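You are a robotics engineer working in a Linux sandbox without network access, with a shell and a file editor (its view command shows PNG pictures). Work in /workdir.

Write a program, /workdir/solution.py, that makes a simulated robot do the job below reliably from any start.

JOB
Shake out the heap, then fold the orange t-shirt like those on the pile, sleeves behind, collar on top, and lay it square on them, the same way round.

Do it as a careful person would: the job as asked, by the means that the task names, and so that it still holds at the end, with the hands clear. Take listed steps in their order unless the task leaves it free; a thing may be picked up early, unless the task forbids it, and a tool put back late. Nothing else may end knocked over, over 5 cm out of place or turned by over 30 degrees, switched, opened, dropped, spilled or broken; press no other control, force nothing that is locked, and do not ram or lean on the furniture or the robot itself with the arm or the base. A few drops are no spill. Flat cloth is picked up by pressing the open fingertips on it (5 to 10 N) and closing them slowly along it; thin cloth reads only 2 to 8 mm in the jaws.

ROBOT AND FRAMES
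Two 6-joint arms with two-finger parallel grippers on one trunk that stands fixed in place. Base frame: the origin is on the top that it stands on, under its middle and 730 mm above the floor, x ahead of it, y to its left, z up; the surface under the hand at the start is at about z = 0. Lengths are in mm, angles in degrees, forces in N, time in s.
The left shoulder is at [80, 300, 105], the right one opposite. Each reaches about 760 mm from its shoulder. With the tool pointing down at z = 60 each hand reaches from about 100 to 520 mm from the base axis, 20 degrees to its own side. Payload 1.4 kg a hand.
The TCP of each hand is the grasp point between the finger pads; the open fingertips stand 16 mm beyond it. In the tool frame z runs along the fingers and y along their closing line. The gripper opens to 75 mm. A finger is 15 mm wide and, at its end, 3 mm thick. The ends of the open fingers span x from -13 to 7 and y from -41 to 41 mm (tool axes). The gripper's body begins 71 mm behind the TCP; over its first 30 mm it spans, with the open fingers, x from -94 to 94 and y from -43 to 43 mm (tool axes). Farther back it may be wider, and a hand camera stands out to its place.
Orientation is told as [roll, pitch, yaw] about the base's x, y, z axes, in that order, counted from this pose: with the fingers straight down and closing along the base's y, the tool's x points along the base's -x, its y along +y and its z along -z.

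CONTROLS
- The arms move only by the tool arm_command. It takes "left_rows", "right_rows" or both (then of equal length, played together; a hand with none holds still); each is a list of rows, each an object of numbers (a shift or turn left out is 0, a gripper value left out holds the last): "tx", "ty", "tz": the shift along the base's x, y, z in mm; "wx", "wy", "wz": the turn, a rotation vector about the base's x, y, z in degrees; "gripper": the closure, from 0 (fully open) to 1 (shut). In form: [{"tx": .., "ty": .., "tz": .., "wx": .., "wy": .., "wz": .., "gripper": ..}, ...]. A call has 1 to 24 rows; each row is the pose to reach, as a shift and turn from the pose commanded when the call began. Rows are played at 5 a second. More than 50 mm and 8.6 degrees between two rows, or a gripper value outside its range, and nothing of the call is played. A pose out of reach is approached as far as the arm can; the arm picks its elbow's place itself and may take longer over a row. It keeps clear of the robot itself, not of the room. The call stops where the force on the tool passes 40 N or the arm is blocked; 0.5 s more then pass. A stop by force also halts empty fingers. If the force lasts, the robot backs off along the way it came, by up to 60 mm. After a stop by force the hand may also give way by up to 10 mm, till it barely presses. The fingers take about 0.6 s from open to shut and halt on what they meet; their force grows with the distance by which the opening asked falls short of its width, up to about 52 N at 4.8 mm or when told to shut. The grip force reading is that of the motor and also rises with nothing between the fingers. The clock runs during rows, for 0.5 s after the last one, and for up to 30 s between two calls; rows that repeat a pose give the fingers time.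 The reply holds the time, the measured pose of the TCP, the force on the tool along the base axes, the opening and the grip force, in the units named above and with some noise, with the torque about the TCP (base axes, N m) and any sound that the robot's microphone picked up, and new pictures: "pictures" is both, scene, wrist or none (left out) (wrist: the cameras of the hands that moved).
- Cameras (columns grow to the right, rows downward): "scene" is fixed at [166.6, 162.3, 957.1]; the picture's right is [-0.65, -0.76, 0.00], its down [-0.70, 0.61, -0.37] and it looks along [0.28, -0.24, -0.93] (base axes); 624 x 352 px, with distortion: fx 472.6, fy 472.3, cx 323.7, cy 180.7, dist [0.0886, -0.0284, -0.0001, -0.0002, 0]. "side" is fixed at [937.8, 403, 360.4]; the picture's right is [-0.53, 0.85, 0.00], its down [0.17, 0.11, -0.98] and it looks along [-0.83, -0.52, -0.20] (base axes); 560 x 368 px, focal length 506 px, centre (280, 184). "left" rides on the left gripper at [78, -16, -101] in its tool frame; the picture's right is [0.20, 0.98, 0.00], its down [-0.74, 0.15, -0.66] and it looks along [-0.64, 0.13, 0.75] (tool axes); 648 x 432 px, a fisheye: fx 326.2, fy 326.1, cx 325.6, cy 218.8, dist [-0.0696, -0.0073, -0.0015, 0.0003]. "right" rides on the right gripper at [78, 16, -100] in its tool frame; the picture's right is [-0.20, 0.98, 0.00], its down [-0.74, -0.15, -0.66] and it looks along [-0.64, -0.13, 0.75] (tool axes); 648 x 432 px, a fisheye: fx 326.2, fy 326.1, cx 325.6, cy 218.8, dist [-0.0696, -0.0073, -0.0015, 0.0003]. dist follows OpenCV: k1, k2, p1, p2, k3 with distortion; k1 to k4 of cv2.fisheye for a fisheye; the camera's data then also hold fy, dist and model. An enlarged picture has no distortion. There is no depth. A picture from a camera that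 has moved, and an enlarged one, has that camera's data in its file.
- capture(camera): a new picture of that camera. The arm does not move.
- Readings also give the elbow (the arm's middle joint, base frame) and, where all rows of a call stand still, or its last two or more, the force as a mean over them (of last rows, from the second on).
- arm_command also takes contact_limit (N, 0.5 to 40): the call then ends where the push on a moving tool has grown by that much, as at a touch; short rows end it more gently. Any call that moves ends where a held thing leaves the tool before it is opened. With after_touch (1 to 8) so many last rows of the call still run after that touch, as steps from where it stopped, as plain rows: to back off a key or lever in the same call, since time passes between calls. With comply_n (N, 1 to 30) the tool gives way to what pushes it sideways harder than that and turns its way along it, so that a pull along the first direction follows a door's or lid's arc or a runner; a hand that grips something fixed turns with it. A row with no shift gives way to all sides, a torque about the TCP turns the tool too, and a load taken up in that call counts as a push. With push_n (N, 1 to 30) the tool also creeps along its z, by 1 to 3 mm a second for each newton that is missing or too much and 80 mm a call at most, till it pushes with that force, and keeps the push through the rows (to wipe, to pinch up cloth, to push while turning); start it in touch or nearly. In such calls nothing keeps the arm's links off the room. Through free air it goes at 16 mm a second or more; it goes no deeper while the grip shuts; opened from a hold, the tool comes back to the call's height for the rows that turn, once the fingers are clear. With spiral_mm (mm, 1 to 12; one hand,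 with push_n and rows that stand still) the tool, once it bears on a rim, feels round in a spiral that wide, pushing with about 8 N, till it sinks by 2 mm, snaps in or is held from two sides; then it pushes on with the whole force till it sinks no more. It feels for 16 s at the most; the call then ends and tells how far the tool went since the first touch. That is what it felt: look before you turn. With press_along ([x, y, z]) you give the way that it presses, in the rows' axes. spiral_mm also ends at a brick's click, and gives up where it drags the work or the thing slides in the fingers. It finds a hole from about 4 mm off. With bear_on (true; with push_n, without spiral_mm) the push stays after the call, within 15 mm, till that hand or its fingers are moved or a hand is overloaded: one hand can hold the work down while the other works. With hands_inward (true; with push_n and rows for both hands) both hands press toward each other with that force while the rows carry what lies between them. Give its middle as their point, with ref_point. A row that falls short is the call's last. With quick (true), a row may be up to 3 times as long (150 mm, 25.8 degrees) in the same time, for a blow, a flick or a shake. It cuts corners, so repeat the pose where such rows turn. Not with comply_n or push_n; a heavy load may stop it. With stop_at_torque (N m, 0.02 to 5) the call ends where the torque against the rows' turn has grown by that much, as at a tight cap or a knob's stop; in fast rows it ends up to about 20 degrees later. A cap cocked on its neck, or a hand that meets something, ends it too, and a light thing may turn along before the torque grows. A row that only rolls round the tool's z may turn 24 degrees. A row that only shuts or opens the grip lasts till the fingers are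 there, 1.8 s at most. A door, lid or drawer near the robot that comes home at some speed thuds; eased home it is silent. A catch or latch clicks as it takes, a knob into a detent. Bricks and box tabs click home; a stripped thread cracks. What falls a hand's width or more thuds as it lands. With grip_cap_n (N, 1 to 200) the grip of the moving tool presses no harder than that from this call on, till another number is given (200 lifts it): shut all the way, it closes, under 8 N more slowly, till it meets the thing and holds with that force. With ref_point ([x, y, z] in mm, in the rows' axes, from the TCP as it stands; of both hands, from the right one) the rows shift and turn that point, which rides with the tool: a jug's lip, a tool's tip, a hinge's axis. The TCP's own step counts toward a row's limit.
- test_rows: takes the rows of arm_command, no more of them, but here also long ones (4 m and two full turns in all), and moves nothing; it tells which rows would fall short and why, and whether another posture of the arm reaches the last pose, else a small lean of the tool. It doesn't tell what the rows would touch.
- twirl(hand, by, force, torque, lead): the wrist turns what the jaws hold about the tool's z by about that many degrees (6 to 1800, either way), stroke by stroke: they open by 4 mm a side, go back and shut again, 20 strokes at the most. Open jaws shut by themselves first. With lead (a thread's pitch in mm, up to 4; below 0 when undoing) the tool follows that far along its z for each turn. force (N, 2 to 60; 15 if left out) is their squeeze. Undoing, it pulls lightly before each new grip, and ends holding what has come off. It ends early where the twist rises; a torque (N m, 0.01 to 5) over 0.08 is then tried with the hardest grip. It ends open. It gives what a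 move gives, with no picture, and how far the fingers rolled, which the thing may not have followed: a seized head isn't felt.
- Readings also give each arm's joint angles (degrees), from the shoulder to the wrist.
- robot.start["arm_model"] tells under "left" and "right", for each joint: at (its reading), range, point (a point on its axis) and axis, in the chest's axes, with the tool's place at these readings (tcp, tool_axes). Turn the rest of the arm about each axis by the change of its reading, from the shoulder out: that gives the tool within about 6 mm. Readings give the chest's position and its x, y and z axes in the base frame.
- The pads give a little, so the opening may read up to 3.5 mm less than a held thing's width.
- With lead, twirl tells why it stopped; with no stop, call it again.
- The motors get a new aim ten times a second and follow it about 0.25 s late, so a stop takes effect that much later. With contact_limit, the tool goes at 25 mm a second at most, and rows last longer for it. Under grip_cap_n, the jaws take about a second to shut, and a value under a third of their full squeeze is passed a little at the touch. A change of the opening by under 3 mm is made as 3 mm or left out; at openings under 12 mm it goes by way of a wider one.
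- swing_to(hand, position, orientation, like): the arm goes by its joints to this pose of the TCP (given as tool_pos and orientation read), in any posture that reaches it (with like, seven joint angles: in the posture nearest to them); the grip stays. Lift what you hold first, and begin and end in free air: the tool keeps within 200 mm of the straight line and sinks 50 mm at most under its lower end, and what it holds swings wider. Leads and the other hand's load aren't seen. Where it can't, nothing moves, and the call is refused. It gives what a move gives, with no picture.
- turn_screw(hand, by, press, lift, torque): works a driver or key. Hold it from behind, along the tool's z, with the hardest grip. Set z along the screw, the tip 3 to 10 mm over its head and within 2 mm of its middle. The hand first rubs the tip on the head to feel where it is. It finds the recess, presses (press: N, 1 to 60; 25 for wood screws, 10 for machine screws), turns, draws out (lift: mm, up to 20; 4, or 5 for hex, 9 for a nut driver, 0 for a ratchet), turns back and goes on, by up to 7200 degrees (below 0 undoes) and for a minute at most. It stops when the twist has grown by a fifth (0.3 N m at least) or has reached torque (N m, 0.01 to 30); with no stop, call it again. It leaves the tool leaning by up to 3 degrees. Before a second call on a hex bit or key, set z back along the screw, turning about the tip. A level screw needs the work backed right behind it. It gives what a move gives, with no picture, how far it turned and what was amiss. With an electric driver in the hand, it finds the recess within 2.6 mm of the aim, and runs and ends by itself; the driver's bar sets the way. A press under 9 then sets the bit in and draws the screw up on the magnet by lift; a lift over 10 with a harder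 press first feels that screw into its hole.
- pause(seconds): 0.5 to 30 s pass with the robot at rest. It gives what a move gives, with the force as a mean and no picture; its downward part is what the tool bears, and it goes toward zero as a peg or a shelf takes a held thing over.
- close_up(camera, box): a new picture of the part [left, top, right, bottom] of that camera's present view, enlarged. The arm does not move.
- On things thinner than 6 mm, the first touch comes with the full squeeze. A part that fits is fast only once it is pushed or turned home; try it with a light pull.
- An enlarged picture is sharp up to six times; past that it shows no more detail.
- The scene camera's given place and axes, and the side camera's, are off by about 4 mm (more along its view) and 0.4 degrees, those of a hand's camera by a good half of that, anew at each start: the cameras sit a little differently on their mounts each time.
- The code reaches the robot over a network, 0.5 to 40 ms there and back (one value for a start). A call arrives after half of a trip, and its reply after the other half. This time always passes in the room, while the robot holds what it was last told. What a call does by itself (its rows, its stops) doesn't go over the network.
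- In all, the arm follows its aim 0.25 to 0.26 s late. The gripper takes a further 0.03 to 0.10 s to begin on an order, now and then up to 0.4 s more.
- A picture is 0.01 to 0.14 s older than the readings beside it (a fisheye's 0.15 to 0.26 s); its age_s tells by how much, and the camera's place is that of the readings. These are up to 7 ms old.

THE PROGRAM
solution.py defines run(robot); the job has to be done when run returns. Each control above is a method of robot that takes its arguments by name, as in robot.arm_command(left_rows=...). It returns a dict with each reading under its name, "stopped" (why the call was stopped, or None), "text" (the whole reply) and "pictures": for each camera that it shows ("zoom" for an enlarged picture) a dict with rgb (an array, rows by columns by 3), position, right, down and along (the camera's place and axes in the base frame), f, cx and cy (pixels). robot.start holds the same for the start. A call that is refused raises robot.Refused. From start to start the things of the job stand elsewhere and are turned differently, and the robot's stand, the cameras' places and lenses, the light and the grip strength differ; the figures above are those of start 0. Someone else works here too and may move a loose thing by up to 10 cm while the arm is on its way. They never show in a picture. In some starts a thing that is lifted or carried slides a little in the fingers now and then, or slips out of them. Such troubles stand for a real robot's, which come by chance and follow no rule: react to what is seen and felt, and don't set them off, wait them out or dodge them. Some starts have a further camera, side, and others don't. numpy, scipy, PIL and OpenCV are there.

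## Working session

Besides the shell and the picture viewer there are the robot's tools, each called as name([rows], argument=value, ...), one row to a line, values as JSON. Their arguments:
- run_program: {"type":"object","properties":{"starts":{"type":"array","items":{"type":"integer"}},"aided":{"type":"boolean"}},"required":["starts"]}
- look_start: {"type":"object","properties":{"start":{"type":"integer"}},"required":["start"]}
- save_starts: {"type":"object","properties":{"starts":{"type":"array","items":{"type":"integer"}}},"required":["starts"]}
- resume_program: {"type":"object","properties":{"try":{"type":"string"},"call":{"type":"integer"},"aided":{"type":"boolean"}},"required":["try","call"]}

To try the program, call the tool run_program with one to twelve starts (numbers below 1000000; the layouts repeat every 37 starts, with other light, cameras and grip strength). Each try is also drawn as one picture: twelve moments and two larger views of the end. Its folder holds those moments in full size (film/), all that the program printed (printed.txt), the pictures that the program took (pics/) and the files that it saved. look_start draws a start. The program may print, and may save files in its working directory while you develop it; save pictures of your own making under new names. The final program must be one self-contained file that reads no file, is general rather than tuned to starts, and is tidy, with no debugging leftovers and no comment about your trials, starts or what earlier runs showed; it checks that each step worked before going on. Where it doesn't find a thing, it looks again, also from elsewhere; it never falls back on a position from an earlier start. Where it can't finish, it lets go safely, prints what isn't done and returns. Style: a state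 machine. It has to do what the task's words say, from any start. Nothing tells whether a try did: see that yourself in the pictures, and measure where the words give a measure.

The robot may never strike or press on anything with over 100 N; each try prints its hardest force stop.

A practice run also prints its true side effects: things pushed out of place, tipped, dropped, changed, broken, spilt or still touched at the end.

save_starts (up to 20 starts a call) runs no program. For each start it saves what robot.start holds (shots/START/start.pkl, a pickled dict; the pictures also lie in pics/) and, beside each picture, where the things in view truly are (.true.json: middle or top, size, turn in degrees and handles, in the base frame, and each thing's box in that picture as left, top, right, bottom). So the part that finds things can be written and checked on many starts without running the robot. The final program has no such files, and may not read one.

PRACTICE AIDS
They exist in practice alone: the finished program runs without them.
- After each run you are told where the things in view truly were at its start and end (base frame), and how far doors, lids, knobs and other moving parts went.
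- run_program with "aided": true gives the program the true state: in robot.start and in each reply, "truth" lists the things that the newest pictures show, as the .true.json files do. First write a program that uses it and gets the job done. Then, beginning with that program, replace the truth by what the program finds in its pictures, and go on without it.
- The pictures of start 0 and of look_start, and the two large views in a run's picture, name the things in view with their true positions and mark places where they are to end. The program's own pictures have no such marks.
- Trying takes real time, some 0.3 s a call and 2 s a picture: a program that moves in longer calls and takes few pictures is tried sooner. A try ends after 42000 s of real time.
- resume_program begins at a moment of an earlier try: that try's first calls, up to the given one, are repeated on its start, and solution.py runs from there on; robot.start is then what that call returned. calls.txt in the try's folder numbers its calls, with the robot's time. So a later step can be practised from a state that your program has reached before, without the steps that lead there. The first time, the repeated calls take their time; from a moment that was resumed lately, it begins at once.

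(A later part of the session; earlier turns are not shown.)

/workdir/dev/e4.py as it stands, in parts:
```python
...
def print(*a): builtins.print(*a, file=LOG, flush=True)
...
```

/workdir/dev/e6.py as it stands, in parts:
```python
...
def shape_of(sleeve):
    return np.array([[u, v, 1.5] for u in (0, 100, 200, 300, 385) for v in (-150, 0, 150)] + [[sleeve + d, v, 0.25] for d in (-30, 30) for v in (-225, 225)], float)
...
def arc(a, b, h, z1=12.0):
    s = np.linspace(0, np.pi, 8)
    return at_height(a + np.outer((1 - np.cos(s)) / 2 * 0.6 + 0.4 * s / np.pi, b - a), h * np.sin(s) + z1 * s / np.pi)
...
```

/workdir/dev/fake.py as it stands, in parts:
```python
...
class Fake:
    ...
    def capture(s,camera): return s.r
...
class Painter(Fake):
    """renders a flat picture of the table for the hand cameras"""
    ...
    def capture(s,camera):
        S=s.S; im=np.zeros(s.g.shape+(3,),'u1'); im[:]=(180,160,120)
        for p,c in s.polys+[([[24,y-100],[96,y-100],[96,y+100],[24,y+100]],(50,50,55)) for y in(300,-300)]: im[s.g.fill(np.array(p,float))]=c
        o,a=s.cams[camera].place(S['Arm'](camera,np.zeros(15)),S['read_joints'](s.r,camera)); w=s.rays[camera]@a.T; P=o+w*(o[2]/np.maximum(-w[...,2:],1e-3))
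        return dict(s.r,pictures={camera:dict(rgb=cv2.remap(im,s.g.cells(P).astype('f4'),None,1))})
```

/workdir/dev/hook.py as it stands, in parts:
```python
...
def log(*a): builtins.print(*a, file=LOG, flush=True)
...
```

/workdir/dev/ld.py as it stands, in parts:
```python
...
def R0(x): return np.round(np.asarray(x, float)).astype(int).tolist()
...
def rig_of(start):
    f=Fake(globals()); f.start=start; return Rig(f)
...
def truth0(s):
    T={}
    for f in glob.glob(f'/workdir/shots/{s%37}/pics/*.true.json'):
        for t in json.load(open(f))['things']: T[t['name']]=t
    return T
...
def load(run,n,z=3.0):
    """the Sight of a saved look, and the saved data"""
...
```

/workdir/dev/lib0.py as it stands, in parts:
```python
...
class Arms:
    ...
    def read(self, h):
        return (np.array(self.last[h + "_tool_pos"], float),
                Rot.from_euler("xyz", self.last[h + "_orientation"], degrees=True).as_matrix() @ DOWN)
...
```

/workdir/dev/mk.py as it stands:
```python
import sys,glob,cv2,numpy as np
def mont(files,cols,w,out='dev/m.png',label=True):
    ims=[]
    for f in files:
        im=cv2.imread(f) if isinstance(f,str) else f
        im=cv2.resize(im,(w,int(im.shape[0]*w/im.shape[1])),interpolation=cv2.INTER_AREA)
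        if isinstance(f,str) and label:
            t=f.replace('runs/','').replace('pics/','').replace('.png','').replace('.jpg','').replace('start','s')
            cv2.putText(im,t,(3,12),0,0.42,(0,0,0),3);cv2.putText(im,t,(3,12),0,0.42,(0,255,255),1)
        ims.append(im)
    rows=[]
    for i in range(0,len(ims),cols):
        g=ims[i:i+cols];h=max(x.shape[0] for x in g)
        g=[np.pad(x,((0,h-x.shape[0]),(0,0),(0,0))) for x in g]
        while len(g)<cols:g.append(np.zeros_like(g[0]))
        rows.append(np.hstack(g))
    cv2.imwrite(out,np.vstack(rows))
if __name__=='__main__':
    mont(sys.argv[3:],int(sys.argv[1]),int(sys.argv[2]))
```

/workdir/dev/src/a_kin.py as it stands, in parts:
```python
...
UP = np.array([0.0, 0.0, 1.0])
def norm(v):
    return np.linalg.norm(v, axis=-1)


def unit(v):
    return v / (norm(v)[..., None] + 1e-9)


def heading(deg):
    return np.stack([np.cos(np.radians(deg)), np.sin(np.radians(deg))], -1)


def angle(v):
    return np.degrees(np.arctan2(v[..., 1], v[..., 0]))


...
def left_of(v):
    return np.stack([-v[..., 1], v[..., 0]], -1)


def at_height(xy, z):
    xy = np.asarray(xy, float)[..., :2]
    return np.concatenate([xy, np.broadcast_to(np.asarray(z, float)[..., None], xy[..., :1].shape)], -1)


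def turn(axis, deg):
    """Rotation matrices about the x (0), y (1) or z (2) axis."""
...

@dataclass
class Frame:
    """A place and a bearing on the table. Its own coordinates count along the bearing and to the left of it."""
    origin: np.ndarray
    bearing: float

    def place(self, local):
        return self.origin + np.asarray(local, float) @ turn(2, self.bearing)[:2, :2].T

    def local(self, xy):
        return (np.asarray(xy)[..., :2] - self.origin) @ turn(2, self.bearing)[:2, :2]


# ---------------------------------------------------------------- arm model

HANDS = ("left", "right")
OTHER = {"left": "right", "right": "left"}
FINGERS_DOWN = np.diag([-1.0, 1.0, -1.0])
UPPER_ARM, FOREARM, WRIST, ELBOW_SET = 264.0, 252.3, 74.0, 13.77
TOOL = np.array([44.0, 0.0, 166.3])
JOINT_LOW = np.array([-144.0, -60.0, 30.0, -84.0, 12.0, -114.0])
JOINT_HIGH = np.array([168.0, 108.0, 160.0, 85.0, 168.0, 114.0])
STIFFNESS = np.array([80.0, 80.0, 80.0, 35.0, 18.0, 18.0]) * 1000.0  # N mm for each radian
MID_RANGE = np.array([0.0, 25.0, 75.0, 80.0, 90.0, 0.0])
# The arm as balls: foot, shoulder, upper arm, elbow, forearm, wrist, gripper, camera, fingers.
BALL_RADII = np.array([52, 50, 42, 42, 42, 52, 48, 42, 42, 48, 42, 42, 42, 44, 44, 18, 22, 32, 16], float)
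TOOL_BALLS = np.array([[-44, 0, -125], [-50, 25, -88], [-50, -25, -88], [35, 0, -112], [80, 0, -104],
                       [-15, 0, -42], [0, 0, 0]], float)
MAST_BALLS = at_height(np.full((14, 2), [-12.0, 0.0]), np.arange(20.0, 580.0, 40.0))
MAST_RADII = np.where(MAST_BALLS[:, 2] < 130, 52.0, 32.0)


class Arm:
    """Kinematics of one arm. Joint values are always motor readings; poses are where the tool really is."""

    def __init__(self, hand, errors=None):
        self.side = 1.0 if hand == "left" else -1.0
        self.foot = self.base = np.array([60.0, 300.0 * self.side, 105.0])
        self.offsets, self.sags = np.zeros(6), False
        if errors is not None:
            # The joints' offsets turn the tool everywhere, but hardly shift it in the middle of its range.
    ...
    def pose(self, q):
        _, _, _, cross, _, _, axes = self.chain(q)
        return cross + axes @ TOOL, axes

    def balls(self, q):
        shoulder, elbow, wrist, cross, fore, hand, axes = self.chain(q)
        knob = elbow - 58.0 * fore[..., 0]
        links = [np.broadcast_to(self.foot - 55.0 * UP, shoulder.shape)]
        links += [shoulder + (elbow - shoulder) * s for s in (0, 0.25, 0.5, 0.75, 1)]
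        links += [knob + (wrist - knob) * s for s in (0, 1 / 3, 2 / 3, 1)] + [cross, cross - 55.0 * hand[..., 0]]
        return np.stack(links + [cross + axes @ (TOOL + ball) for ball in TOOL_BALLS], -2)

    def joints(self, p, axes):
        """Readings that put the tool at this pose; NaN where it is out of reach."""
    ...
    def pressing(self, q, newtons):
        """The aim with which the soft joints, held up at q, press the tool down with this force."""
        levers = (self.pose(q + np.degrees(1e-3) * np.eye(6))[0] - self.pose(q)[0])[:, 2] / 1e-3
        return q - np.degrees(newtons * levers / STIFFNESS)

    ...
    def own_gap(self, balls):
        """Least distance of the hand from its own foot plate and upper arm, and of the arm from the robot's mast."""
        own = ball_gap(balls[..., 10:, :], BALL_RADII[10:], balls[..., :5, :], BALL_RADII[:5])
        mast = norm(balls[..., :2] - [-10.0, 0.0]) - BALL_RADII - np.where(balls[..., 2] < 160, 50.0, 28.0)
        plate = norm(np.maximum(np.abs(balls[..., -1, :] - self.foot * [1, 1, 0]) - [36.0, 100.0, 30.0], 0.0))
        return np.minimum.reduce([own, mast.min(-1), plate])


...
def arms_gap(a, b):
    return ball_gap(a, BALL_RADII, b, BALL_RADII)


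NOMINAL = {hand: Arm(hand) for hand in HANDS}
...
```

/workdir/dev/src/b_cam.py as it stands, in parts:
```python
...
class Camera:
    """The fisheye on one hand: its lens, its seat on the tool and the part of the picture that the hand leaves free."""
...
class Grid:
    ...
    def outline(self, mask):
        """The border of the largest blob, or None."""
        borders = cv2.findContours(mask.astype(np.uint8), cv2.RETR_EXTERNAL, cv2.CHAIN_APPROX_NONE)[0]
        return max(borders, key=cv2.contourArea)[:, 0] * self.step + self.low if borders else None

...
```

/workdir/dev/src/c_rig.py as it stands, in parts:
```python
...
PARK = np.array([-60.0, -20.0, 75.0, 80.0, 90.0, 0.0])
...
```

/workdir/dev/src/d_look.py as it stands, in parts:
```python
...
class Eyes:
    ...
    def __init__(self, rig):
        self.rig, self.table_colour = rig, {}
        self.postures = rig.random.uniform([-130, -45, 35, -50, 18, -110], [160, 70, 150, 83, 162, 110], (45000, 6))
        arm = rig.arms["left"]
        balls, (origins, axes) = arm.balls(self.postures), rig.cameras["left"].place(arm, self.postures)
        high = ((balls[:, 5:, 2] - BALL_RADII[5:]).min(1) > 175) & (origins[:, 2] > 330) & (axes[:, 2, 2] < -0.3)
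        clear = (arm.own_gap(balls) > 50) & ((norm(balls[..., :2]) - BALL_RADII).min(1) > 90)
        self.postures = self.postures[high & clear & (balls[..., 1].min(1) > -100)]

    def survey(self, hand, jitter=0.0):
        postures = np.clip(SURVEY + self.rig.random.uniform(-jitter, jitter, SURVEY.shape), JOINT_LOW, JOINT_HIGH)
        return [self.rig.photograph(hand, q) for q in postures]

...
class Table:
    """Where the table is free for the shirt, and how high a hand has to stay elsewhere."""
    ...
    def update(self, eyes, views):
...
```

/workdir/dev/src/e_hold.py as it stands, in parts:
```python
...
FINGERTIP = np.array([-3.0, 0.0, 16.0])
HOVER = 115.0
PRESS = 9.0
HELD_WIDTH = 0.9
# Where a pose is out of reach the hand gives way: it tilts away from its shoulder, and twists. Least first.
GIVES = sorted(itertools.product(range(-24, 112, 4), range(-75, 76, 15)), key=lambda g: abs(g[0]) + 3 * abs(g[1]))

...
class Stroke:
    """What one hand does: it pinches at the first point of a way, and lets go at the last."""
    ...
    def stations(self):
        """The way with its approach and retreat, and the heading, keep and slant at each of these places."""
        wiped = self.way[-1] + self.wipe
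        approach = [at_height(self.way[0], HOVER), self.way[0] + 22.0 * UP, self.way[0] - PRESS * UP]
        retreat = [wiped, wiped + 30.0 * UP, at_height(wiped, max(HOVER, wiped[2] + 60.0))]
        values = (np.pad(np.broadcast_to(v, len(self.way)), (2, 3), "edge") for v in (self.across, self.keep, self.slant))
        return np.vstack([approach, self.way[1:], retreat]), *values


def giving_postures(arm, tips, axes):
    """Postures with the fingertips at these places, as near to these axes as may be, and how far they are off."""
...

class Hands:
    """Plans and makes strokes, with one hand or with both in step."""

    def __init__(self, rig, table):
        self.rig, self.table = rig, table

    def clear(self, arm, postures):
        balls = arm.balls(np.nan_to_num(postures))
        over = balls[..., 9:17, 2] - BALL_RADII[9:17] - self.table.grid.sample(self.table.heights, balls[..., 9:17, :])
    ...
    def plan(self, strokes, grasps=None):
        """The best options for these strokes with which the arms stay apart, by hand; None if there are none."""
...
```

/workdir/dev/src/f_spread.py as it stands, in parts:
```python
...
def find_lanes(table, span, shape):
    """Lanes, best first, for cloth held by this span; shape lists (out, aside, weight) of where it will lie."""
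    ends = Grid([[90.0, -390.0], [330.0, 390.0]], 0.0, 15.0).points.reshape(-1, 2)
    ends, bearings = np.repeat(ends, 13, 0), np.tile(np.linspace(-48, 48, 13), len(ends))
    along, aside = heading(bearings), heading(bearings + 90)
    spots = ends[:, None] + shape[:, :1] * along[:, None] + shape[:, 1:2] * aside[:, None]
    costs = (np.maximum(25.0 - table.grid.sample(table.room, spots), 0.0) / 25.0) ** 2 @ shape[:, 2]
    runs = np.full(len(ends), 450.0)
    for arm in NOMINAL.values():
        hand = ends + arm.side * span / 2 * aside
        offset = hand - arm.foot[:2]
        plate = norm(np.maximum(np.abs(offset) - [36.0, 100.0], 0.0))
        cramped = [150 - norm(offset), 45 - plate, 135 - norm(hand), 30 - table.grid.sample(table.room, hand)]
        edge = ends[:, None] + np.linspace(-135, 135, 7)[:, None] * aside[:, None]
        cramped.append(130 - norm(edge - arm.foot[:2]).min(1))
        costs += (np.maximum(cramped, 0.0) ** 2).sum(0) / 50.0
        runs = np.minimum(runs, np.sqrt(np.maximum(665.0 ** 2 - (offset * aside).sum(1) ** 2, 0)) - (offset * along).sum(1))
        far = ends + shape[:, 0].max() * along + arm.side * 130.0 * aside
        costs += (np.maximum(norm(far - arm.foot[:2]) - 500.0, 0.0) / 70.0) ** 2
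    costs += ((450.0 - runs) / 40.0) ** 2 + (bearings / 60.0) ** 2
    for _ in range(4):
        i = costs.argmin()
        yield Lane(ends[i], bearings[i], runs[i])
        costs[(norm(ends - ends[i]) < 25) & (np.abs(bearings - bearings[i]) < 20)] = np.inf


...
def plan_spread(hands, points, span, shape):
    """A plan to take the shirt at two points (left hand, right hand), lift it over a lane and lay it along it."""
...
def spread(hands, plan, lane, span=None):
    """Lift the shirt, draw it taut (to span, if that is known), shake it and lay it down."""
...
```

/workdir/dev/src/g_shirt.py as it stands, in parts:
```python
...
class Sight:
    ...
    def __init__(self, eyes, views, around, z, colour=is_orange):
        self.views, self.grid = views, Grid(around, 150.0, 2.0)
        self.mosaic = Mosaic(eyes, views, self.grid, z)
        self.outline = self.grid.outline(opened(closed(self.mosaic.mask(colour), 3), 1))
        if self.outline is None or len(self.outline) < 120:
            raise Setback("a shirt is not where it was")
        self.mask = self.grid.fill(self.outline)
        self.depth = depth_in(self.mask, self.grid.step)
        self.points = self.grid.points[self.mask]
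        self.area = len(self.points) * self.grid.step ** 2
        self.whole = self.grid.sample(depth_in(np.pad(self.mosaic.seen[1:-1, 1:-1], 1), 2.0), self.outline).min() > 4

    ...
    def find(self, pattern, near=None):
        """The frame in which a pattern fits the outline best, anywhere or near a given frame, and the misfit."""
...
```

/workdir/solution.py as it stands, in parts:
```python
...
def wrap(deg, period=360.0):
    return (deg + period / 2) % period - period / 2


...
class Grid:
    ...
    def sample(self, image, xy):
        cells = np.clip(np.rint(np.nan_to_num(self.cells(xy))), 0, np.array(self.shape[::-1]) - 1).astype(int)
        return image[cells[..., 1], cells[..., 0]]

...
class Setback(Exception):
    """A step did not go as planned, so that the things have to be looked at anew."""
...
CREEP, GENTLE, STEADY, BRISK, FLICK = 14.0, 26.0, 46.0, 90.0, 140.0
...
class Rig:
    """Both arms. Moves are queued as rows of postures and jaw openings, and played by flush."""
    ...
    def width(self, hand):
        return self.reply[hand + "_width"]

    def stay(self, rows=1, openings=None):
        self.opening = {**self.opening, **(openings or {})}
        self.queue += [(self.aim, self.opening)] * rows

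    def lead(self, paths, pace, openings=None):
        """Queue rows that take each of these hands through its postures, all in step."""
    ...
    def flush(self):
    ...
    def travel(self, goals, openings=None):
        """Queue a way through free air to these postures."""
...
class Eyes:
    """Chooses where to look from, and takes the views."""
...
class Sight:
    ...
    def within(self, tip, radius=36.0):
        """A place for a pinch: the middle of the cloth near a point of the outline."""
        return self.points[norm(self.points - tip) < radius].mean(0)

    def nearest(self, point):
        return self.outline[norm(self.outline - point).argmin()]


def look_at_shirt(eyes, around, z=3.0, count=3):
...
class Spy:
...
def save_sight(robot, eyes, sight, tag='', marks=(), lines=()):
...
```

```bash
cd /workdir; grep -h PLAN runs/010_start33/log.txt | tail -1; cat > dev/t.py <<'E'
exec(open('dev/ld.py').read())
exec(open('dev/e6.py').read())
def H(s):
    S=pickle.load(open(f'runs/010_start{s}/survey.pkl','rb'))
    rig=rig_of(S['start']); rig.arms={h:Arm(h,e) for h,e in S['errors'].items()}; tb=Table(); tb.__dict__.update(S['table']); return Hands(rig,tb)
def gap(a,b):
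    d=norm(a[:,None]-b)-BALL_RADII[:,None]-BALL_RADII; return round(d.min()),tuple(map(int,np.unravel_index(d.argmin(),d.shape)))
for s,n,h,g,side in ((8,5,'left',(90.,10.,-7.),1),(31,5,'right',(-90.,10.,-35.),-1)):
    hands=H(s); S,D=load(f'010_start{s}',n); T=load(f'010_start{s}',5 if s==8 else 2)[1]['truth']['orange t-shirt']; C=np.array(T['own_corners'])[:,:2]; neck=np.array(T['neck'][:2]); hem=C[:2].mean(0); ax=unit(neck-hem)
    out = side * left_of(ax); u = (S.outline - hem) @ ax; v = (S.outline - hem) @ out; sel=abs(u-25)<4; i = np.flatnonzero(sel)[v[sel].argmax()]
    a = S.outline[i] - 14 * out; r = v[i] - 14 - 90; b = a - (2 * r - 6) * out
    st = Stroke(arc(a, b, 0.75 * r + 5), angle(-out), 40., slant=np.linspace(25, -25, 8), opening=40., wipe=at_height(-25 * out, 0.))
    o=hands.plan({h:st},{h:g})[h]
    for q,B in zip(o.postures,o.balls):
        m=norm(B[:,:2]-[-10,0])-BALL_RADII
        print(s,R0(NOMINAL[h].pose(q)[0]),R0(q),gap(B,hands.rig.arms[OTHER[h]].balls(PARK)),'mast',R0(m.min()),m.argmin(),R0(B[m.argmin()]))
import re
l=[l for l in open('runs/010_start33/log.txt') if l.startswith('PLAN')][-1]; P=np.array(list(map(float,re.findall(r'-?\d+',l)[:4]))).reshape(2,2)
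r=plan_spread(H(33),P,norm(P[0]-P[1])+10,shape_of(80))[0]
for i in range(-5,0): print(R0(NOMINAL['left'].pose(r['left'].postures[i])[0]),gap(r['left'].balls[i],r['right'].balls[i]))
E
python3 dev/t.py
```

```text
PLAN sh [[147, -181], [226, -388]] (Lane(end=array([ 195., -285.]), bearing=24.0, run=450.0), [((-90.0, 0.0, 21.0), 1.3), ((-90.0, 0.0, 0.0), 0.8)]) cpu 0.2
8 [126, -127, 146] [72, 8, 101, 41, 81, 97] (110, (16, 4)) mast 97 16 [63, -95, 237]
8 [126, -128, 52] [72, 13, 116, 20, 81, 97] (132, (18, 0)) mast 97 16 [63, -95, 144]
8 [126, -129, 21] [72, 17, 120, 13, 81, 97] (136, (18, 0)) mast 97 16 [63, -95, 113]
8 [129, -139, 52] [73, 20, 105, 33, 82, 97] (116, (16, 3)) mast 120 16 [68, -119, 148]
8 [132, -156, 70] [73, 27, 87, 50, 83, 97] (81, (16, 3)) mast 128 7 [143, 75, 357]
8 [137, -175, 80] [73, 38, 66, 67, 83, 97] (47, (16, 3)) mast 125 7 [153, 38, 343]
8 [142, -195, 82] [73, 49, 47, 79, 83, 98] (26, (16, 3)) mast 119 5 [138, 86, 273]
8 [146, -213, 75] [73, 55, 37, 81, 82, 97] (17, (16, 2)) mast 116 5 [143, 69, 250]
8 [150, -227, 62] [73, 60, 30, 82, 82, 97] (6, (16, 2)) mast 115 5 [147, 58, 229]
8 [152, -236, 44] [73, 62, 32, 78, 81, 97] (5, (16, 2)) mast 116 5 [149, 54, 222]
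8 [157, -258, 46] [73, 57, 43, 64, 80, 97] (1, (16, 2)) mast 117 5 [146, 66, 243]
8 [157, -257, 76] [73, 59, 32, 73, 80, 97] (-2, (16, 2)) mast 117 5 [147, 61, 235]
8 [156, -253, 150] [73, 49, 37, 70, 79, 97] (4, (16, 3)) mast 122 5 [140, 88, 274]
31 [59, -147, 128] [41, -25, 135, 77, 54, 32] (341, (13, 6)) mast 154 18 [65, -152, 129]
31 [59, -140, 37] [51, -12, 145, 56, 64, 47] (336, (9, 6)) mast 150 18 [65, -148, 37]
31 [60, -145, 4] [43, -10, 155, 41, 57, 36] (362, (13, 0)) mast 153 18 [65, -151, 5]
31 [62, -138, 29] [45, -11, 149, 50, 57, 39] (355, (13, 0)) mast 148 18 [67, -145, 31]
31 [63, -126, 43] [49, -7, 142, 56, 60, 45] (336, (9, 6)) mast 139 18 [69, -134, 44]
31 [66, -112, 51] [53, -1, 135, 61, 62, 50] (312, (9, 6)) mast 126 16 [65, -128, 183]
31 [68, -98, 52] [56, 6, 128, 65, 63, 54] (293, (9, 5)) mast 105 16 [71, -97, 185]
31 [71, -84, 47] [58, 14, 122, 69, 65, 58] (276, (9, 5)) mast 89 16 [78, -68, 178]
31 [73, -73, 36] [60, 22, 116, 72, 66, 61] (261, (16, 3)) mast 81 16 [84, -41, 163]
31 [74, -66, 22] [61, 30, 111, 75, 67, 63] (244, (16, 3)) mast 79 16 [89, -19, 144]
31 [79, -42, 22] [62, 34, 104, 77, 66, 64] (222, (16, 3)) mast 83 16 [94, 6, 144]
31 [79, -42, 53] [62, 30, 102, 83, 66, 64] (215, (16, 3)) mast 83 16 [94, 6, 174]
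31 [79, -47, 128] [59, 13, 104, 85, 60, 55] (219, (16, 6)) mast 90 16 [93, -43, 260]
[187, -163, 69] (78, (14, 16))
[133, -187, 39] (35, (14, 1))
[114, -195, 39] (22, (14, 1))
[114, -194, 69] (27, (11, 3))
[114, -192, 144] (26, (14, 3))
```

```bash
cd /workdir; python3 - <<'E'
p='dev/src/e_hold.py'; s=open(p).read()
s=s.replace('''PRESS = 9.0
''','''PRESS_N = 7.0
''')
s=s.replace("approach = [at_height(self.way[0], HOVER), self.way[0] + 22.0 * UP, self.way[0] - PRESS * UP]","approach = [at_height(self.way[0], max(HOVER, self.way[0, 2] + 80.0)), self.way[0] + 36.0 * UP, self.way[0]]")
a=s.index('class Hands:')
s=s[:a]+'''@dataclass
class Option:
    """A way to make a stroke. Its grasp is: half turn of the wrist, deviation from the heading, sideways lean."""
    cost: float
    grasp: tuple
    postures: np.ndarray
    balls: np.ndarray
    stroke: Stroke


def cost_of(plan):
    return sum(option.cost for option in plan.values())


class Hands:
    """Plans and makes strokes, with one hand or with both in step. A plan gives the option for each hand."""

    def __init__(self, rig, table):
        self.rig, self.table = rig, table

    def leeway(self, arm, postures):
        """How far the arm keeps from itself and the mast; zero where it is out of reach or meets the room."""
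        balls = arm.balls(np.nan_to_num(postures))
        over = balls[..., 9:17, 2] - BALL_RADII[9:17] - self.table.grid.sample(self.table.heights, balls[..., 9:17, :])
        return np.where(~np.isnan(postures[..., 0]) & (over.min(-1) > 0.0), arm.own_gap(balls), 0.0)

    def options(self, hand, stroke, grasp=None):
        arm, (tips, across, keep, slant) = self.rig.arms[hand], stroke.stations()
        deviations = np.arange(-(stroke.leeway // 10), stroke.leeway // 10 + 1) * 10
        grasps = np.array([grasp] if grasp else list(itertools.product((90, -90), deviations, range(-42, 43, 7))))
        half, deviation, lean = grasps.T[..., None]
        axes = turn(2, across) @ turn(1, -slant) @ turn(2, half + keep * deviation) @ turn(1, -lean) @ FINGERS_DOWN
        costs = (grasps[:, 1] / 30.0) ** 2 + (grasps[:, 2] / 25.0) ** 2
        able = self.leeway(arm, arm.joints(tips[1:3] - axes[:, 1:3] @ FINGERTIP, axes[:, 1:3])).min(1) > 24.0
        order = np.argsort(costs)
        best = np.concatenate([order[able[order] & (grasps[order, 0] == half)][:20] for half in (90, -90)])
        if not len(best):
            return []
        postures, off = giving_postures(arm, np.tile(tips, (len(best), 1)), axes[best].reshape(-1, 3, 3))
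        postures, off = postures.reshape(len(best), -1, 6), off.reshape(len(best), -1)
        middles = (postures[:, 1:] + postures[:, :-1]) / 2
        leeway = np.minimum(self.leeway(arm, postures).min(1), self.leeway(arm, middles).min(1))
        able = (leeway > 18.0) & (np.abs(np.nan_to_num(postures[:, 1:] - middles)).max((1, 2)) < 30.0)
        costs = costs[best] + off.mean(1) / 30.0 + (off[:, -4] / 25.0) ** 2 + np.maximum(40.0 - leeway, 0.0) / 10.0
        return [Option(costs[i], tuple(grasps[best[i]].tolist()), postures[i], arm.balls(postures[i]), stroke)
                for i in np.flatnonzero(able)]

    def plan(self, strokes, grasps=None):
        """The best plan for these strokes with which the arms stay apart; None if there is none."""
        choices = []
        for hand, stroke in strokes.items():
            choices.append(self.options(hand, stroke, grasps and grasps[hand]))
            if not choices[-1]:
                return None
        parked = [self.rig.arms[hand].balls(PARK) for hand in HANDS if hand not in strokes]
        for chosen in sorted(itertools.product(*choices), key=lambda options: sum(o.cost for o in options)):
            if arms_gap(*[option.balls for option in chosen], *parked).min() > ARMS_APART:
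                return dict(zip(strokes, chosen))
        return None

    def plan_either(self, *strokes):
        """The best plan for one hand to make the first of these strokes that can be made."""
        for stroke in strokes:
            plans = list(filter(None, (self.plan({hand: stroke}) for hand in HANDS)))
            if plans:
                return min(plans, key=cost_of)
        return None

    def pinch(self, plan):
        """Press the open fingertips on the cloth and close them."""
        self.rig.travel({**dict.fromkeys(HANDS, PARK), **{h: o.postures[0] for h, o in plan.items()}},
                        {h: o.stroke.opening for h, o in plan.items()})
        self.rig.stay()
        self.advance(plan, slice(1, 2), STEADY)
        self.advance(plan, slice(2, 3), CREEP)
        self.rig.lead({h: [self.rig.arms[h].pressing(o.postures[2], PRESS_N)] for h, o in plan.items()}, CREEP)
        for share in (1.0, 0.75, 0.5, 0.25, 0.0):
            self.rig.stay(1, {h: share * o.stroke.opening for h, o in plan.items()})
        self.rig.flush()
        self.advance(plan, slice(2, 3), STEADY)

    def advance(self, plan, part, pace):
        self.rig.lead({hand: option.postures[part] for hand, option in plan.items()}, pace)

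    def check_hold(self, plan):
        self.rig.flush()
        if any(self.rig.width(hand) < HELD_WIDTH for hand in plan):
            raise Setback("a hand is empty")

    def carry(self, plan, pace):
        self.check_hold(plan)
        self.advance(plan, slice(3, -3), pace)
        self.check_hold(plan)

    def let_go(self, plan):
        self.rig.stay(2, {hand: self.rig.width(hand) + 24.0 for hand in plan})
        self.advance(plan, slice(-3, -1), GENTLE)
        self.advance(plan, slice(-1, None), STEADY)
        self.rig.flush()

    def make(self, plan, pace):
        self.pinch(plan)
        self.carry(plan, pace)
        self.let_go(plan)

    def shift_to(self, heights):
        """Queue a move of these hands straight up or down to these heights, as far as they can go."""
        paths = {}
        for hand, height in heights.items():
            arm = self.rig.arms[hand]
            p, axes = arm.pose(self.rig.aim[hand])
            tips = np.linspace(p + axes @ FINGERTIP, at_height(p + axes @ FINGERTIP, height), 9)[1:]
            postures, _ = giving_postures(arm, tips, np.array([axes] * len(tips)))
            paths[hand] = np.vstack([self.rig.aim[hand], postures[np.cumprod(self.leeway(arm, postures) > 0) > 0]])
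        if paths:
            self.rig.lead(paths, STEADY)

    def set_down(self):
        """From any state: lower what a hand still holds, open, and rise."""
        places = {hand: self.rig.place(hand) for hand in HANDS}
        holding = [hand for hand in HANDS if self.rig.opening[hand] == 0 and self.rig.width(hand) >= HELD_WIDTH]
        self.shift_to({h: min(places[h][2], self.table.grid.sample(self.table.heights, places[h]) + 30.0) for h in holding})
        self.rig.stay(3, dict.fromkeys(HANDS, 40.0))
        self.shift_to(dict.fromkeys([h for h in HANDS if h in holding or places[h][2] < HOVER], HOVER + 20.0))
        self.rig.flush()


'''
s=s.replace("HELD_WIDTH = 0.9\n","HELD_WIDTH = 0.9\nARMS_APART = 38.0\n")
open(p,'w').write(s)
p='dev/src/a_kin.py'; s=open(p).read()
s=s.replace("[168.0, 108.0, 160.0, 85.0","[168.0, 108.0, 148.0, 85.0"); open(p,'w').write(s)
E
cat >> dev/hook.py <<'E'
def resumed(robot):
    import zlib, base64
    S = pickle.loads(zlib.decompress(base64.b85decode(STATE)))
    robot.start = dict(robot.start, pictures=S['pictures']); robot.truth = {**S['truth'], **robot.truth}
    rig = Rig(robot); rig.arms = {h: Arm(h, np.array(e)) for h, e in S['errors'].items()}; eyes = Eyes(rig); eyes.table_colour = {h: np.array(c) for h, c in S['colour'].items()}
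    rig.opening = {h: 0.0 if rig.width(h) < 15 else rig.width(h) for h in HANDS}
    table = Table(); table.__dict__.update({k: np.frombuffer(v, 'i2').reshape(table.grid.shape).astype(bool if k == 'bare' else float) for k, v in S['table'].items()})
    return rig, eyes, table, Hands(rig, table)
NSNAP = [0]
def snap(robot, cams=('scene', 'side')):
    for c in cams:
        try: cv2.imwrite('p%02d_%s.jpg' % (NSNAP[0], c), robot.capture(camera=c)['pictures'][c]['rgb'][..., ::-1])
        except Exception: pass
    NSNAP[0] += 1
def brief(plan): return plan and [(h, o.grasp, round(o.cost, 1)) for h, o in plan.items()]
E
cat > dev/build.py <<'E'
"""build.py EXPERIMENT [RUN whose survey is embedded]"""
import sys,glob,pickle,zlib,base64,numpy as np
src=''.join(open(f).read() for f in sorted(glob.glob('/workdir/dev/src/*.py')))
if len(sys.argv)>1: src+=open('/workdir/dev/hook.py').read()+''.join(open(f'/workdir/dev/{e}.py').read() for e in sys.argv[1].split(','))
if len(sys.argv)>2:
    S=pickle.load(open(f'/workdir/runs/{sys.argv[2]}/survey.pkl','rb')); L=lambda v:np.asarray(v).tolist()
    D=dict(pictures={h:{k:L(v) for k,v in S['start']['pictures'][h].items() if k!='rgb'} for h in('left','right')},truth=S['truth'],errors={h:L(e) for h,e in S['errors'].items()},colour={h:L(e) for h,e in S['colour'].items()},
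        table={k:np.clip(v,-200,200).astype('i2').tobytes() for k,v in S['table'].items()})
    src+='STATE = %r\n'%base64.b85encode(zlib.compress(pickle.dumps(D,4),9))
open('/workdir/solution.py','w').write(src.rstrip('\n')+'\n')
E
python3 - <<'E'
exec(open('/workdir/dev/ld.py').read())
for s in range(37):
    T=truth0(s); p=T.get('folded blue t-shirt'); 
    side=bool(glob.glob(f'/workdir/shots/{s}/pics/*side.png'))
    if p:
        c=np.array(p['centre'][:2]); a=heading(p['yaw']-90); print(s,R0(c),round(p['yaw']-90),'far R',R0(norm(c+105*a-65*left_of(a)-[60,-300])),'near R',R0(norm(c-100*a-65*left_of(a)-[60,-300])),'near L',R0(norm(c-100*a+65*left_of(a)-[60,300])),'side'*side,end=' | ')
E
```

```text
0 [431, 169] 18 far R 659 near R 479 near L 275 side | 1 [438, 166] 8 far R 644 near R 483 near L 283 side | 2 [410, 173] 20 far R 650 near R 469 near L 254 side | 3 [471, 174] -25 far R 605 near R 543 near L 349 side | 5 [483, 217] 10 far R 715 near R 550 near L 315 side | 6 [125, -533] -188 far R 157 near R 252 near L 924 side | 7 [372, 154] 0 far R 570 near R 443 near L 227 side | 8 [421, 155] 8 far R 624 near R 464 near L 270 side | 9 [343, 277] 0 far R 642 near R 544 near L 188 side | 10 [520, 101] 3 far R 663 near R 492 near L 383 side | 11 [400, 144] -2 far R 580 near R 450 near L 258 side | 12 [388, 208] 28 far R 673 near R 486 near L 225 side | 13 [473, 203] -24 far R 627 near R 567 near L 348 side | 14 [412, 163] 20 far R 644 near R 462 near L 260 side | 15 [393, 203] 2 far R 624 near R 494 near L 234 side | 16 [345, 210] -10 far R 570 near R 495 near L 198 side | 17 [200, -555] -181 far R 192 near R 308 near L 952 side | 18 [334, 204] 9 far R 599 near R 463 near L 172 side | 19 [460, 240] -4 far R 685 near R 566 near L 305 side | 20 [402, 173] 6 far R 617 near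 R 470 near L 247 side | 21 [442, 193] 7 far R 662 near R 508 near L 280 side | 22 [405, 89] -31 far R 489 near R 446 near L 311 side | 23 [387, 140] 9 far R 590 near R 432 near L 245 side | 24 [461, 231] 12 far R 712 near R 548 near L 291 side | 26 [388, 196] 6 far R 623 near R 482 near L 227 side | 27 [391, 245] -15 far R 616 near R 553 near L 253 side | 28 [370, 227] -13 far R 593 near R 525 near L 228 side | 29 [454, 267] -7 far R 693 near R 589 near L 306 side | 31 [430, 248] 1 far R 680 near R 552 near L 269 side | 33 [515, 145] -13 far R 650 near R 530 near L 379 side | 34 [476, 175] -14 far R 634 near R 531 near L 337 side | 35 [326, 158] 24 far R 588 near R 411 near L 193 side | 36 [456, 201] 2 far R 668 near R 525 near L 296 side | 
```

```bash
cd /workdir; python3 - <<'E'
p='dev/src/f_spread.py'; s=open(p).read()
s=s.replace("        cramped.append(130 - norm(edge - arm.foot[:2]).min(1))\n","        cramped += [150 - norm(edge - arm.foot[:2]).min(1), 140 - norm(edge).min(1)]\n"); open(p,'w').write(s)
E
cat > dev/fl.py <<'E'
def shape_of(sleeve):
    return np.array([[u, v, 1.5] for u in (0, 100, 200, 300, 385) for v in (-150, 0, 150)] + [[sleeve + d, v, 0.25] for d in (-30, 30) for v in (-225, 225)], float)
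def arc(a, b, h, z0=2.0, z1=12.0, n=9):
    s = np.linspace(0, np.pi, n)
    return at_height(a + np.outer((1 - np.cos(s)) / 2 * 0.7 + 0.3 * s / np.pi, b - a), h * np.sin(s) + z0 + (z1 - z0) * s / np.pi)
def body_of(s, near=None):
    hem, m = s.find(HEM_END, near); col, k = s.find(COLLAR_END, Frame(hem.place([LENGTH - 10, 0]), hem.bearing))
    log('BODY', hem, 'm %.1f k %.1f' % (m, k), R0(hem.local(col.origin)), round(wrap(col.bearing - hem.bearing)))
    return Frame(hem.origin, angle(col.origin - hem.origin)), norm(col.origin - hem.origin)
def pile_truth(robot):
    p = robot.truth['folded blue t-shirt']; return Frame(np.array(p['centre'][:2]), wrap(p['yaw'] + 90))
def run(robot):
    robot = Spy(robot)
    try: main(robot, *resumed(robot))
    except Exception: log(traceback.format_exc())
E
cat > dev/f1.py <<'E'
def main(robot, rig, eyes, table, hands):
    s = look_at_shirt(eyes, [[20, -146], [114, 112], [450, 100], [480, -200]]); hem, m = s.find(HEM_END)
    Q = np.array([s.within(s.nearest(hem.place([-5, k * 160])), 32) for k in (1, -1)])
    r = plan_spread(hands, Q, 275., shape_of(280)); log(r and (r[1], brief(r[0]))); save_sight(robot, eyes, s, 'hem', Q)
    if r:
        spread(hands, *r, 275.); s = look_at_shirt(eyes, [r[1].place(h, 460, u, 0) for h in HANDS for u in (0, 400)])
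    body, length = body_of(s)
    def do(st, tag, lines=()):
        plan = hands.plan_either(st, replace(st, slant=0., leeway=90.)); log(tag, brief(plan)); save_sight(robot, eyes, s, tag, st.way[[0, -1]], lines)
        if plan:
            try: hands.make(plan, GENTLE)
            except Setback as e: log('SETBACK', e); hands.set_down()
        return look_at_shirt(eyes, s.outline)
    for side in (1, -1):
        L = body.local(s.outline) * [1, side]; d = heading(125.); sel = L[:, 0] > length - 200
        tip = L[sel][(L[sel] @ heading(105.)).argmax()]; a = s.within(body.place(tip * [1, side]), 30)
        b = body.place(((CUFF_LOW + 2 * CUFF_TOP) / 3 - 10 * d + [length - LENGTH, 0]) * [1, side])
        if norm(a - b) > 15: s = do(Stroke(arc(a, b, 20., n=5), angle(b - a), wipe=at_height(10 * unit(b - a), 0.)), 'pull')
    body, length = body_of(s, body); FOLD = 92.
    for side in (1, -1):
        for what in ('hem', 'sleeve', 'any'):
            u, v = (body.local(s.outline) * [1, side]).T; out = side * left_of(heading(body.bearing))
            sel = dict(hem=abs(u - 28) < 4, sleeve=u > 220, any=(u > 20) & (u < 390))[what]; i = np.flatnonzero(sel)[v[sel].argmax()]
            if v[i] < FOLD + 14: continue
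            a = s.outline[i] - 10 * out; r = v[i] - 10 - FOLD; b = a - (2 * r - 6) * out
            s = do(Stroke(arc(a, b, 0.8 * r), angle(-out), 30., slant=np.linspace(20, -25, 9), opening=40., wipe=at_height(-25 * out, 0.)), what, [body.place([[0, side * FOLD], [420, side * FOLD]])])
    save_sight(robot, eyes, s, 'end', lines=[body.place([[0, k * FOLD], [420, k * FOLD]]) for k in (1, -1)])
E
cat > dev/tres.py <<'E'
"""dry run of a resumed experiment: tres.py RUN LOOK"""
import sys,os; sys.path.insert(0,'/workdir/dev'); from fake import *
os.makedirs('/tmp/w',exist_ok=True); os.chdir('/tmp/w'); exec(compile(open('/workdir/solution.py').read(),'/workdir/solution.py','exec'))
def rect(t): return np.array(t['centre'][:2])+np.array([[1,1],[1,-1],[-1,-1],[-1,1]])*t['size'][:2]/2@turn(2,t['yaw'])[:2,:2].T
s=int(sys.argv[1].split('start')[1].split('_')[0])%37; f=Painter(globals(),s,[]); T={t['name']:t for t in f.start['truth']}
shirt=pickle.load(open(f'/workdir/runs/{sys.argv[1]}/look{int(sys.argv[2]):02d}.pkl','rb'))['outline']
f.polys=[([[-150,420],[650,420],[650,-800],[-150,-800]],(140,168,146)),(rect(T['linen board']),(120,95,70)),(rect(T['folded blue t-shirt']),(60,90,140)),(shirt,(170,90,55))]
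run(f); print(''.join(l[:200]+'\n' for l in open('log.txt').read().split('\n') if not l.startswith(('  #','LOOK'))))
E
python3 dev/build.py fl,f1 010_start31; python3 dev/tres.py 010_start31 2
```

```text
(Lane(end=array([ 180., -180.]), bearing=16.0, run=450.0), [('left', (-90.0, 0.0, 14.0), 0.9), ('right', (90.0, -40.0, 0.0), 4.5)])
BODY Frame(origin=array([73.6,  4.9]), bearing=-23.038847633792898) m 7.7 k 4.2 [389, -11] -1
pull [('left', (-90.0, 0.0, 0.0), 0.0)]
pull [('right', (90.0, -10.0, 0.0), 0.1)]
BODY Frame(origin=array([80.1, -6.6]), bearing=-19.684229755934126) m 7.2 k 6.7 [371, 57] 16
hem [('right', (90.0, -20.0, -28.0), 2.5)]
sleeve [('left', (90.0, -30.0, -7.0), 2.1)]
any [('left', (90.0, 0.0, 7.0), 0.1)]
hem [('left', (-90.0, 10.0, -21.0), 2.3)]
sleeve [('right', (-90.0, -10.0, -7.0), 0.3)]
any [('right', (-90.0, -10.0, -7.0), 0.3)]
```

resume_program(try="010_start31", call=107, aided=true)

```text
start 31: the program ran to its end; ended at 192 s after 13 calls; force stops 0; side effects: none; picture: runs/011_start31/film.png
truly, at the start (base frame, mm): orange t-shirt middle [390.0, -182.0, 32.0], its own corners (two of the hem, then the upper outer ends) [[380.0, -226.0, 2.0], [375.0, -163.0, 1.0], [370.0, -85.0, 1.0], [453.0, -205.0, 1.0]], the middle of its top edge [374.0, -152.0, 51.0], 20% lying open; folded blue t-shirt middle [430.0, 248.0, 39.0], turned 91.0 degrees; folded white t-shirt middle [431.0, 258.0, 18.0], turned 88.0 degrees; linen board middle [431.0, 253.0, 4.0], turned 89.0 degrees; small wash basket middle [139.0, -550.0, 33.0], turned 103.0 degrees
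truly, at the end (base frame, mm): orange t-shirt middle [276.0, -58.0, 6.0], its own corners (two of the hem, then the upper outer ends) [[20.0, -146.0, 5.0], [114.0, 112.0, 13.0], [435.0, 97.0, 3.0], [281.0, -188.0, 1.0]], the middle of its top edge [469.0, -107.0, 2.0], 84% lying open
```

```bash
cd /workdir; cut -c1-300 runs/011_start31/log.txt; cat runs/011_start31/printed.txt | head; ls runs/011_start31; tail -3 runs/011_start31/calls.txt
```

```text
  #1 t=172.4 (+4.0, 16 rows, real 3) l [68, 106, 636] F[0, -2, -1] w0.0 r [179, -503, 345] F[1, 0, 1] w0.0  
  #3 t=176.6 (+4.2, 18 rows, real 6) l [178, 508, 343] F[0, 0, 1] w0.0 r [89, -90, 443] F[1, 0, -1] w0.0  
  #5 t=180.8 (+4.2, 18 rows, real 10) l [178, 508, 343] F[0, 0, 1] w0.0 r [183, -174, 206] F[0, 0, 1] w0.0  
  #7 t=185.1 (+4.3, 17 rows, real 13) l [178, 508, 343] F[0, 0, 1] w0.0 r [119, -186, 584] F[-2, 0, -2] w0.0  
  #9 t=187.1 (+2.0, 7 rows, real 15) l [178, 509, 343] F[0, 1, 2] w0.0 r [-235, -97, 526] F[0, 0, 0] w0.0  
  #11 t=191.3 (+4.2, 17 rows, real 19) l [178, 509, 343] F[1, 0, 1] w0.0 r [-172, -128, 336] F[-1, 1, 2] w0.0  
  #13 t=192.2 (+0.9, 5 rows, real 20) l [178, 509, 343] F[0, 0, 1] w0.0 r [-199, -59, 326] F[0, -1, -1] w0.0  ODD ["right hand out of reach, approached as far as the arm can: row 2 (row 2: the arm would meet the robot's body; short by 69.0 mm and 11.0 degrees)"]
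Traceback (most recent call last):
  File "solution.py", line 1038, in run
    try: main(robot, *resumed(robot))
         ~~~~^^^^^^^^^^^^^^^^^^^^^^^^
  File "solution.py", line 1041, in main
    s = look_at_shirt(eyes, [[20, -146], [114, 112], [450, 100], [480, -200]]); hem, m = s.find(HEM_END)
  File "solution.py", line 967, in look_at_shirt
    views += eyes.look(grid.points[near], count, z)
             ~~~~~~~~~^^^^^^^^^^^^^^^^^^^^^^^^^^^^^
  File "solution.py", line 558, in look
    return [self.rig.photograph(*options[i]) for i in sorted(set(chosen))]
            ~~~~~~~~~~~~~~~~~~~^^^^^^^^^^^^^
  File "solution.py", line 448, in photograph
    self.flush()
    ~~~~~~~~~~^^
  File "solution.py", line 421, in flush
    raise Setback(f"a move ended early: {self.reply['stopped'] or 'out of reach'}")
<run_path>.Setback: a move ended early: out of reach

calls.txt
film
film.png
log.txt
pics
printed.txt
solution.py
118 191.3 s arm_command
119 191.3 s capture
120 192.2 s arm_command
```

```bash
cd /workdir; cat > dev/t.py <<'E'
exec(open('dev/ld.py').read())
S,D=load('010_start31',2); rig=D['eyes'].rig; eyes=Eyes(rig)
p=NOMINAL['right'].pose(eyes.postures)[0]
for t in ([-235,-97,526],[-172,-128,336],[-199,-59,326],[89,-90,443]):
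    i=norm(p-t).argmin(); q=eyes.postures[i]; B=rig.arms['right'].balls(q); m=norm(B[:,:2]-[-10,0])-BALL_RADII; print(R0(p[i]),R0(q),R0(m.min()),m.argmin(),R0(B[m.argmin()]))
sel=(p[:,0]<-150)&(p[:,1]>-60)&(p[:,2]<380); print(len(p),R0(p[sel]),R0(eyes.postures[sel]))
E
python3 dev/t.py
```

```text
[-238, -98, 521] [155, -2, 44, 68, 94, -107] 106 16 [-114, -74, 568]
[-173, -130, 333] [132, -19, 84, 77, 84, 100] 97 13 [-84, -120, 395]
[-160, -45, 307] [156, -2, 85, 68, 136, -57] 99 16 [-67, -107, 385]
[91, -93, 443] [120, -32, 77, 80, 125, -96] 124 14 [36, -162, 471]
1213 [[-421, -33, 345], [-223, 4, 358], [-277, -36, 265], [-285, 45, 363], [-184, 42, 261], [-328, -29, 286], [-294, -7, 275], [-248, 32, 341], [-225, 86, 355], [-262, -19, 311], [-576, -29, 367], [-452, -39, 362], [-305, -54, 308], [-160, -45, 307], [-310, 40, 364], [-205, 63, 291], [-245, 70, 293], [-290, -18, 268], [-219, 63, 346], [-206, 48, 272], [-265, 23, 331], [-442, -39, 338], [-357, -47, 303]] [[150, 21, 55, 47, 103, 103], [150, -13, 108, 13, 121, -108], [129, -7, 106, 29, 72, 105], [154, 13, 79, 20, 140, -95], [149, 28, 69, 81, 155, -74], [130, 0, 116, -13, 59, 102], [130, 23, 51, 74, 77, 74], [149, 18, 55, 68, 122, -87], [146, 29, 44, 67, 144, -88], [156, 4, 81, 51, 123, -89], [155, 45, 40, 9, 96, 106], [142, 29, 50, 31, 63, 78], [142, -8, 98, 33, 93, 105], [156, -2, 85, 68, 136, -57], [129, 4, 84, 21, 79, 95], [146, 31, 49, 76, 142, -52], [133, 17, 58, 63, 115, 85], [158, 21, 63, 65, 125, -67], [146, 4, 118, -49, 161, 105], [148, 22, 69, 70, 142, -87], [155, 32, 40, 81, 142, -79], [140, 22, 71, 16, 61, 90], [130, 25, 61, 48, 38, 64]]
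```

```bash
cd /workdir; python3 - <<'E'
p='dev/src/d_look.py'; s=open(p).read()
s=s.replace("        clear = (arm.own_gap(balls) > 50) & ((norm(balls[..., :2]) - BALL_RADII).min(1) > 90)\n","        beside_mast = (np.hypot(np.maximum(balls[..., 0], 0.0), balls[..., 1]) - BALL_RADII).min(1)\n        clear = (arm.own_gap(balls) > 50) & (beside_mast > 100)\n"); open(p,'w').write(s)
p='dev/src/g_shirt.py'; s=open(p).read()
s=s.replace("self.outline).min() > 4","self.outline)\n        self.whole = (self.whole < 4).sum() < 30"); open(p,'w').write(s)
E
python3 dev/build.py fl,f1 010_start31
```

```text
(no output)
```

resume_program(try="010_start31", call=107, aided=true)

```text
start 31: the program ran to its end; ended at 188 s after 10 calls; force stops 0; side effects: none; picture: runs/012_start31/film.png
truly, at the start (base frame, mm): orange t-shirt middle [390.0, -182.0, 32.0], its own corners (two of the hem, then the upper outer ends) [[380.0, -226.0, 2.0], [375.0, -163.0, 1.0], [370.0, -85.0, 1.0], [453.0, -205.0, 1.0]], the middle of its top edge [374.0, -152.0, 51.0], 20% lying open; folded blue t-shirt middle [430.0, 248.0, 39.0], turned 91.0 degrees; folded white t-shirt middle [431.0, 258.0, 18.0], turned 88.0 degrees; linen board middle [431.0, 253.0, 4.0], turned 89.0 degrees; small wash basket middle [139.0, -550.0, 33.0], turned 103.0 degrees
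truly, at the end (base frame, mm): orange t-shirt middle [276.0, -58.0, 6.0], its own corners (two of the hem, then the upper outer ends) [[20.0, -146.0, 5.0], [114.0, 112.0, 13.0], [435.0, 97.0, 3.0], [281.0, -188.0, 1.0]], the middle of its top edge [469.0, -107.0, 2.0], 84% lying open
```

```bash
cd /workdir; cat > dev/sh.sh <<'E'
#!/bin/bash
# sh.sh [RUN]: log and pictures of a run (default: the last)
cd /workdir; r=runs/${1:-$(ls runs | tail -1)}; echo $r
grep -E -v '^  #' $r/log.txt | sed -e "s/{'own_corners'.*'top_z'//" | cut -c1-200; grep -E 'STOPPED|ODD' $r/log.txt | cut -c1-300 | head -3; grep '^  #' $r/log.txt | tail -1 | cut -c1-60
python3 dev/mk.py ${2:-6} ${3:-300} $(ls $r/v*.jpg $r/p*.jpg 2>/dev/null)
E
chmod +x dev/sh.sh; dev/sh.sh
```

```text
runs/012_start31
None
LOOK 0 hem call 10 area 3548 : 30, 'lies_open': 0.84}
BODY Frame(origin=array([ 189.2, -196.7]), bearing=-162.47337389430925) m 19.3 k 30.0 [478, 35] -24
Traceback (most recent call last):
  File "solution.py", line 1040, in run
    try: main(robot, *resumed(robot))
         ~~~~^^^^^^^^^^^^^^^^^^^^^^^^
  File "solution.py", line 1057, in main
    tip = L[sel][(L[sel] @ heading(105.)).argmax()]; a = s.within(body.place(tip * [1, side]), 30)
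                 ~~~~~~~~~~~~~~~~~~~~~~~~~~~~~~~^^
ValueError: attempt to get argmax of an empty sequence

  #9 t=188.2 (+3.0, 12 rows, real 17) l [177, 508, 342] F[0,
```

View /workdir/dev/m.png

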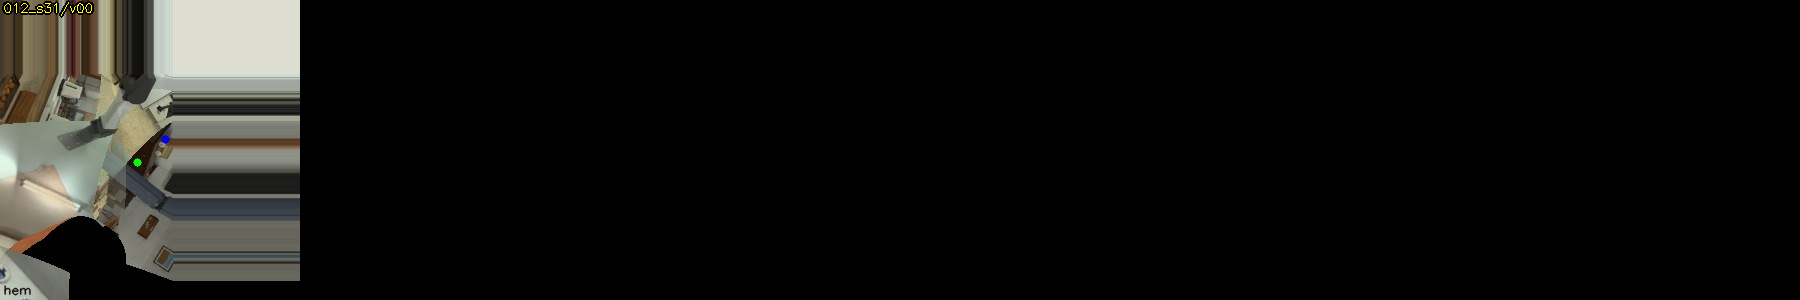

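```bash
cd /workdir; python3 - <<'E'
p='dev/build.py'; s=open(p).read()
s=s.replace("truth=S['truth'],","truth=S['truth'],pose={k:L(v) for k,v in S['start'].items() if k.endswith(('tool_pos','orientation'))},"); open(p,'w').write(s)
p='dev/hook.py'; s=open(p).read()
s=s.replace("rig = Rig(robot); rig.arms","rig = Rig(robot); rig.cameras = {h: Camera(dict(S['pose'], pictures=S['pictures']), h) for h in HANDS}; rig.arms"); open(p,'w').write(s)
p='dev/mk.py'; s=open(p).read()
s=s.replace("    rows=[]\n","    rows=[]; cols=min(cols,len(ims))\n"); open(p,'w').write(s)
E
python3 dev/build.py fl,f1 010_start31
```

```text
(no output)
```

resume_program(try="010_start31", call=107, aided=true)

```text
start 31: the program ran to its end; ended at 401 s after 90 calls; force stops 0; side effects: none; picture: runs/013_start31/film.png
truly, at the start (base frame, mm): orange t-shirt middle [390.0, -182.0, 32.0], its own corners (two of the hem, then the upper outer ends) [[380.0, -226.0, 2.0], [375.0, -163.0, 1.0], [370.0, -85.0, 1.0], [453.0, -205.0, 1.0]], the middle of its top edge [374.0, -152.0, 51.0], 20% lying open; folded blue t-shirt middle [430.0, 248.0, 39.0], turned 91.0 degrees; folded white t-shirt middle [431.0, 258.0, 18.0], turned 88.0 degrees; linen board middle [431.0, 253.0, 4.0], turned 89.0 degrees; small wash basket middle [139.0, -550.0, 33.0], turned 103.0 degrees
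truly, at the end (base frame, mm): orange t-shirt middle [346.0, -92.0, 8.0], its own corners (two of the hem, then the upper outer ends) [[160.0, -202.0, 14.0], [138.0, -112.0, 10.0], [457.0, -35.0, 14.0], [398.0, -48.0, 18.0]], the middle of its top edge [535.0, -38.0, 2.0], 57% lying open
```

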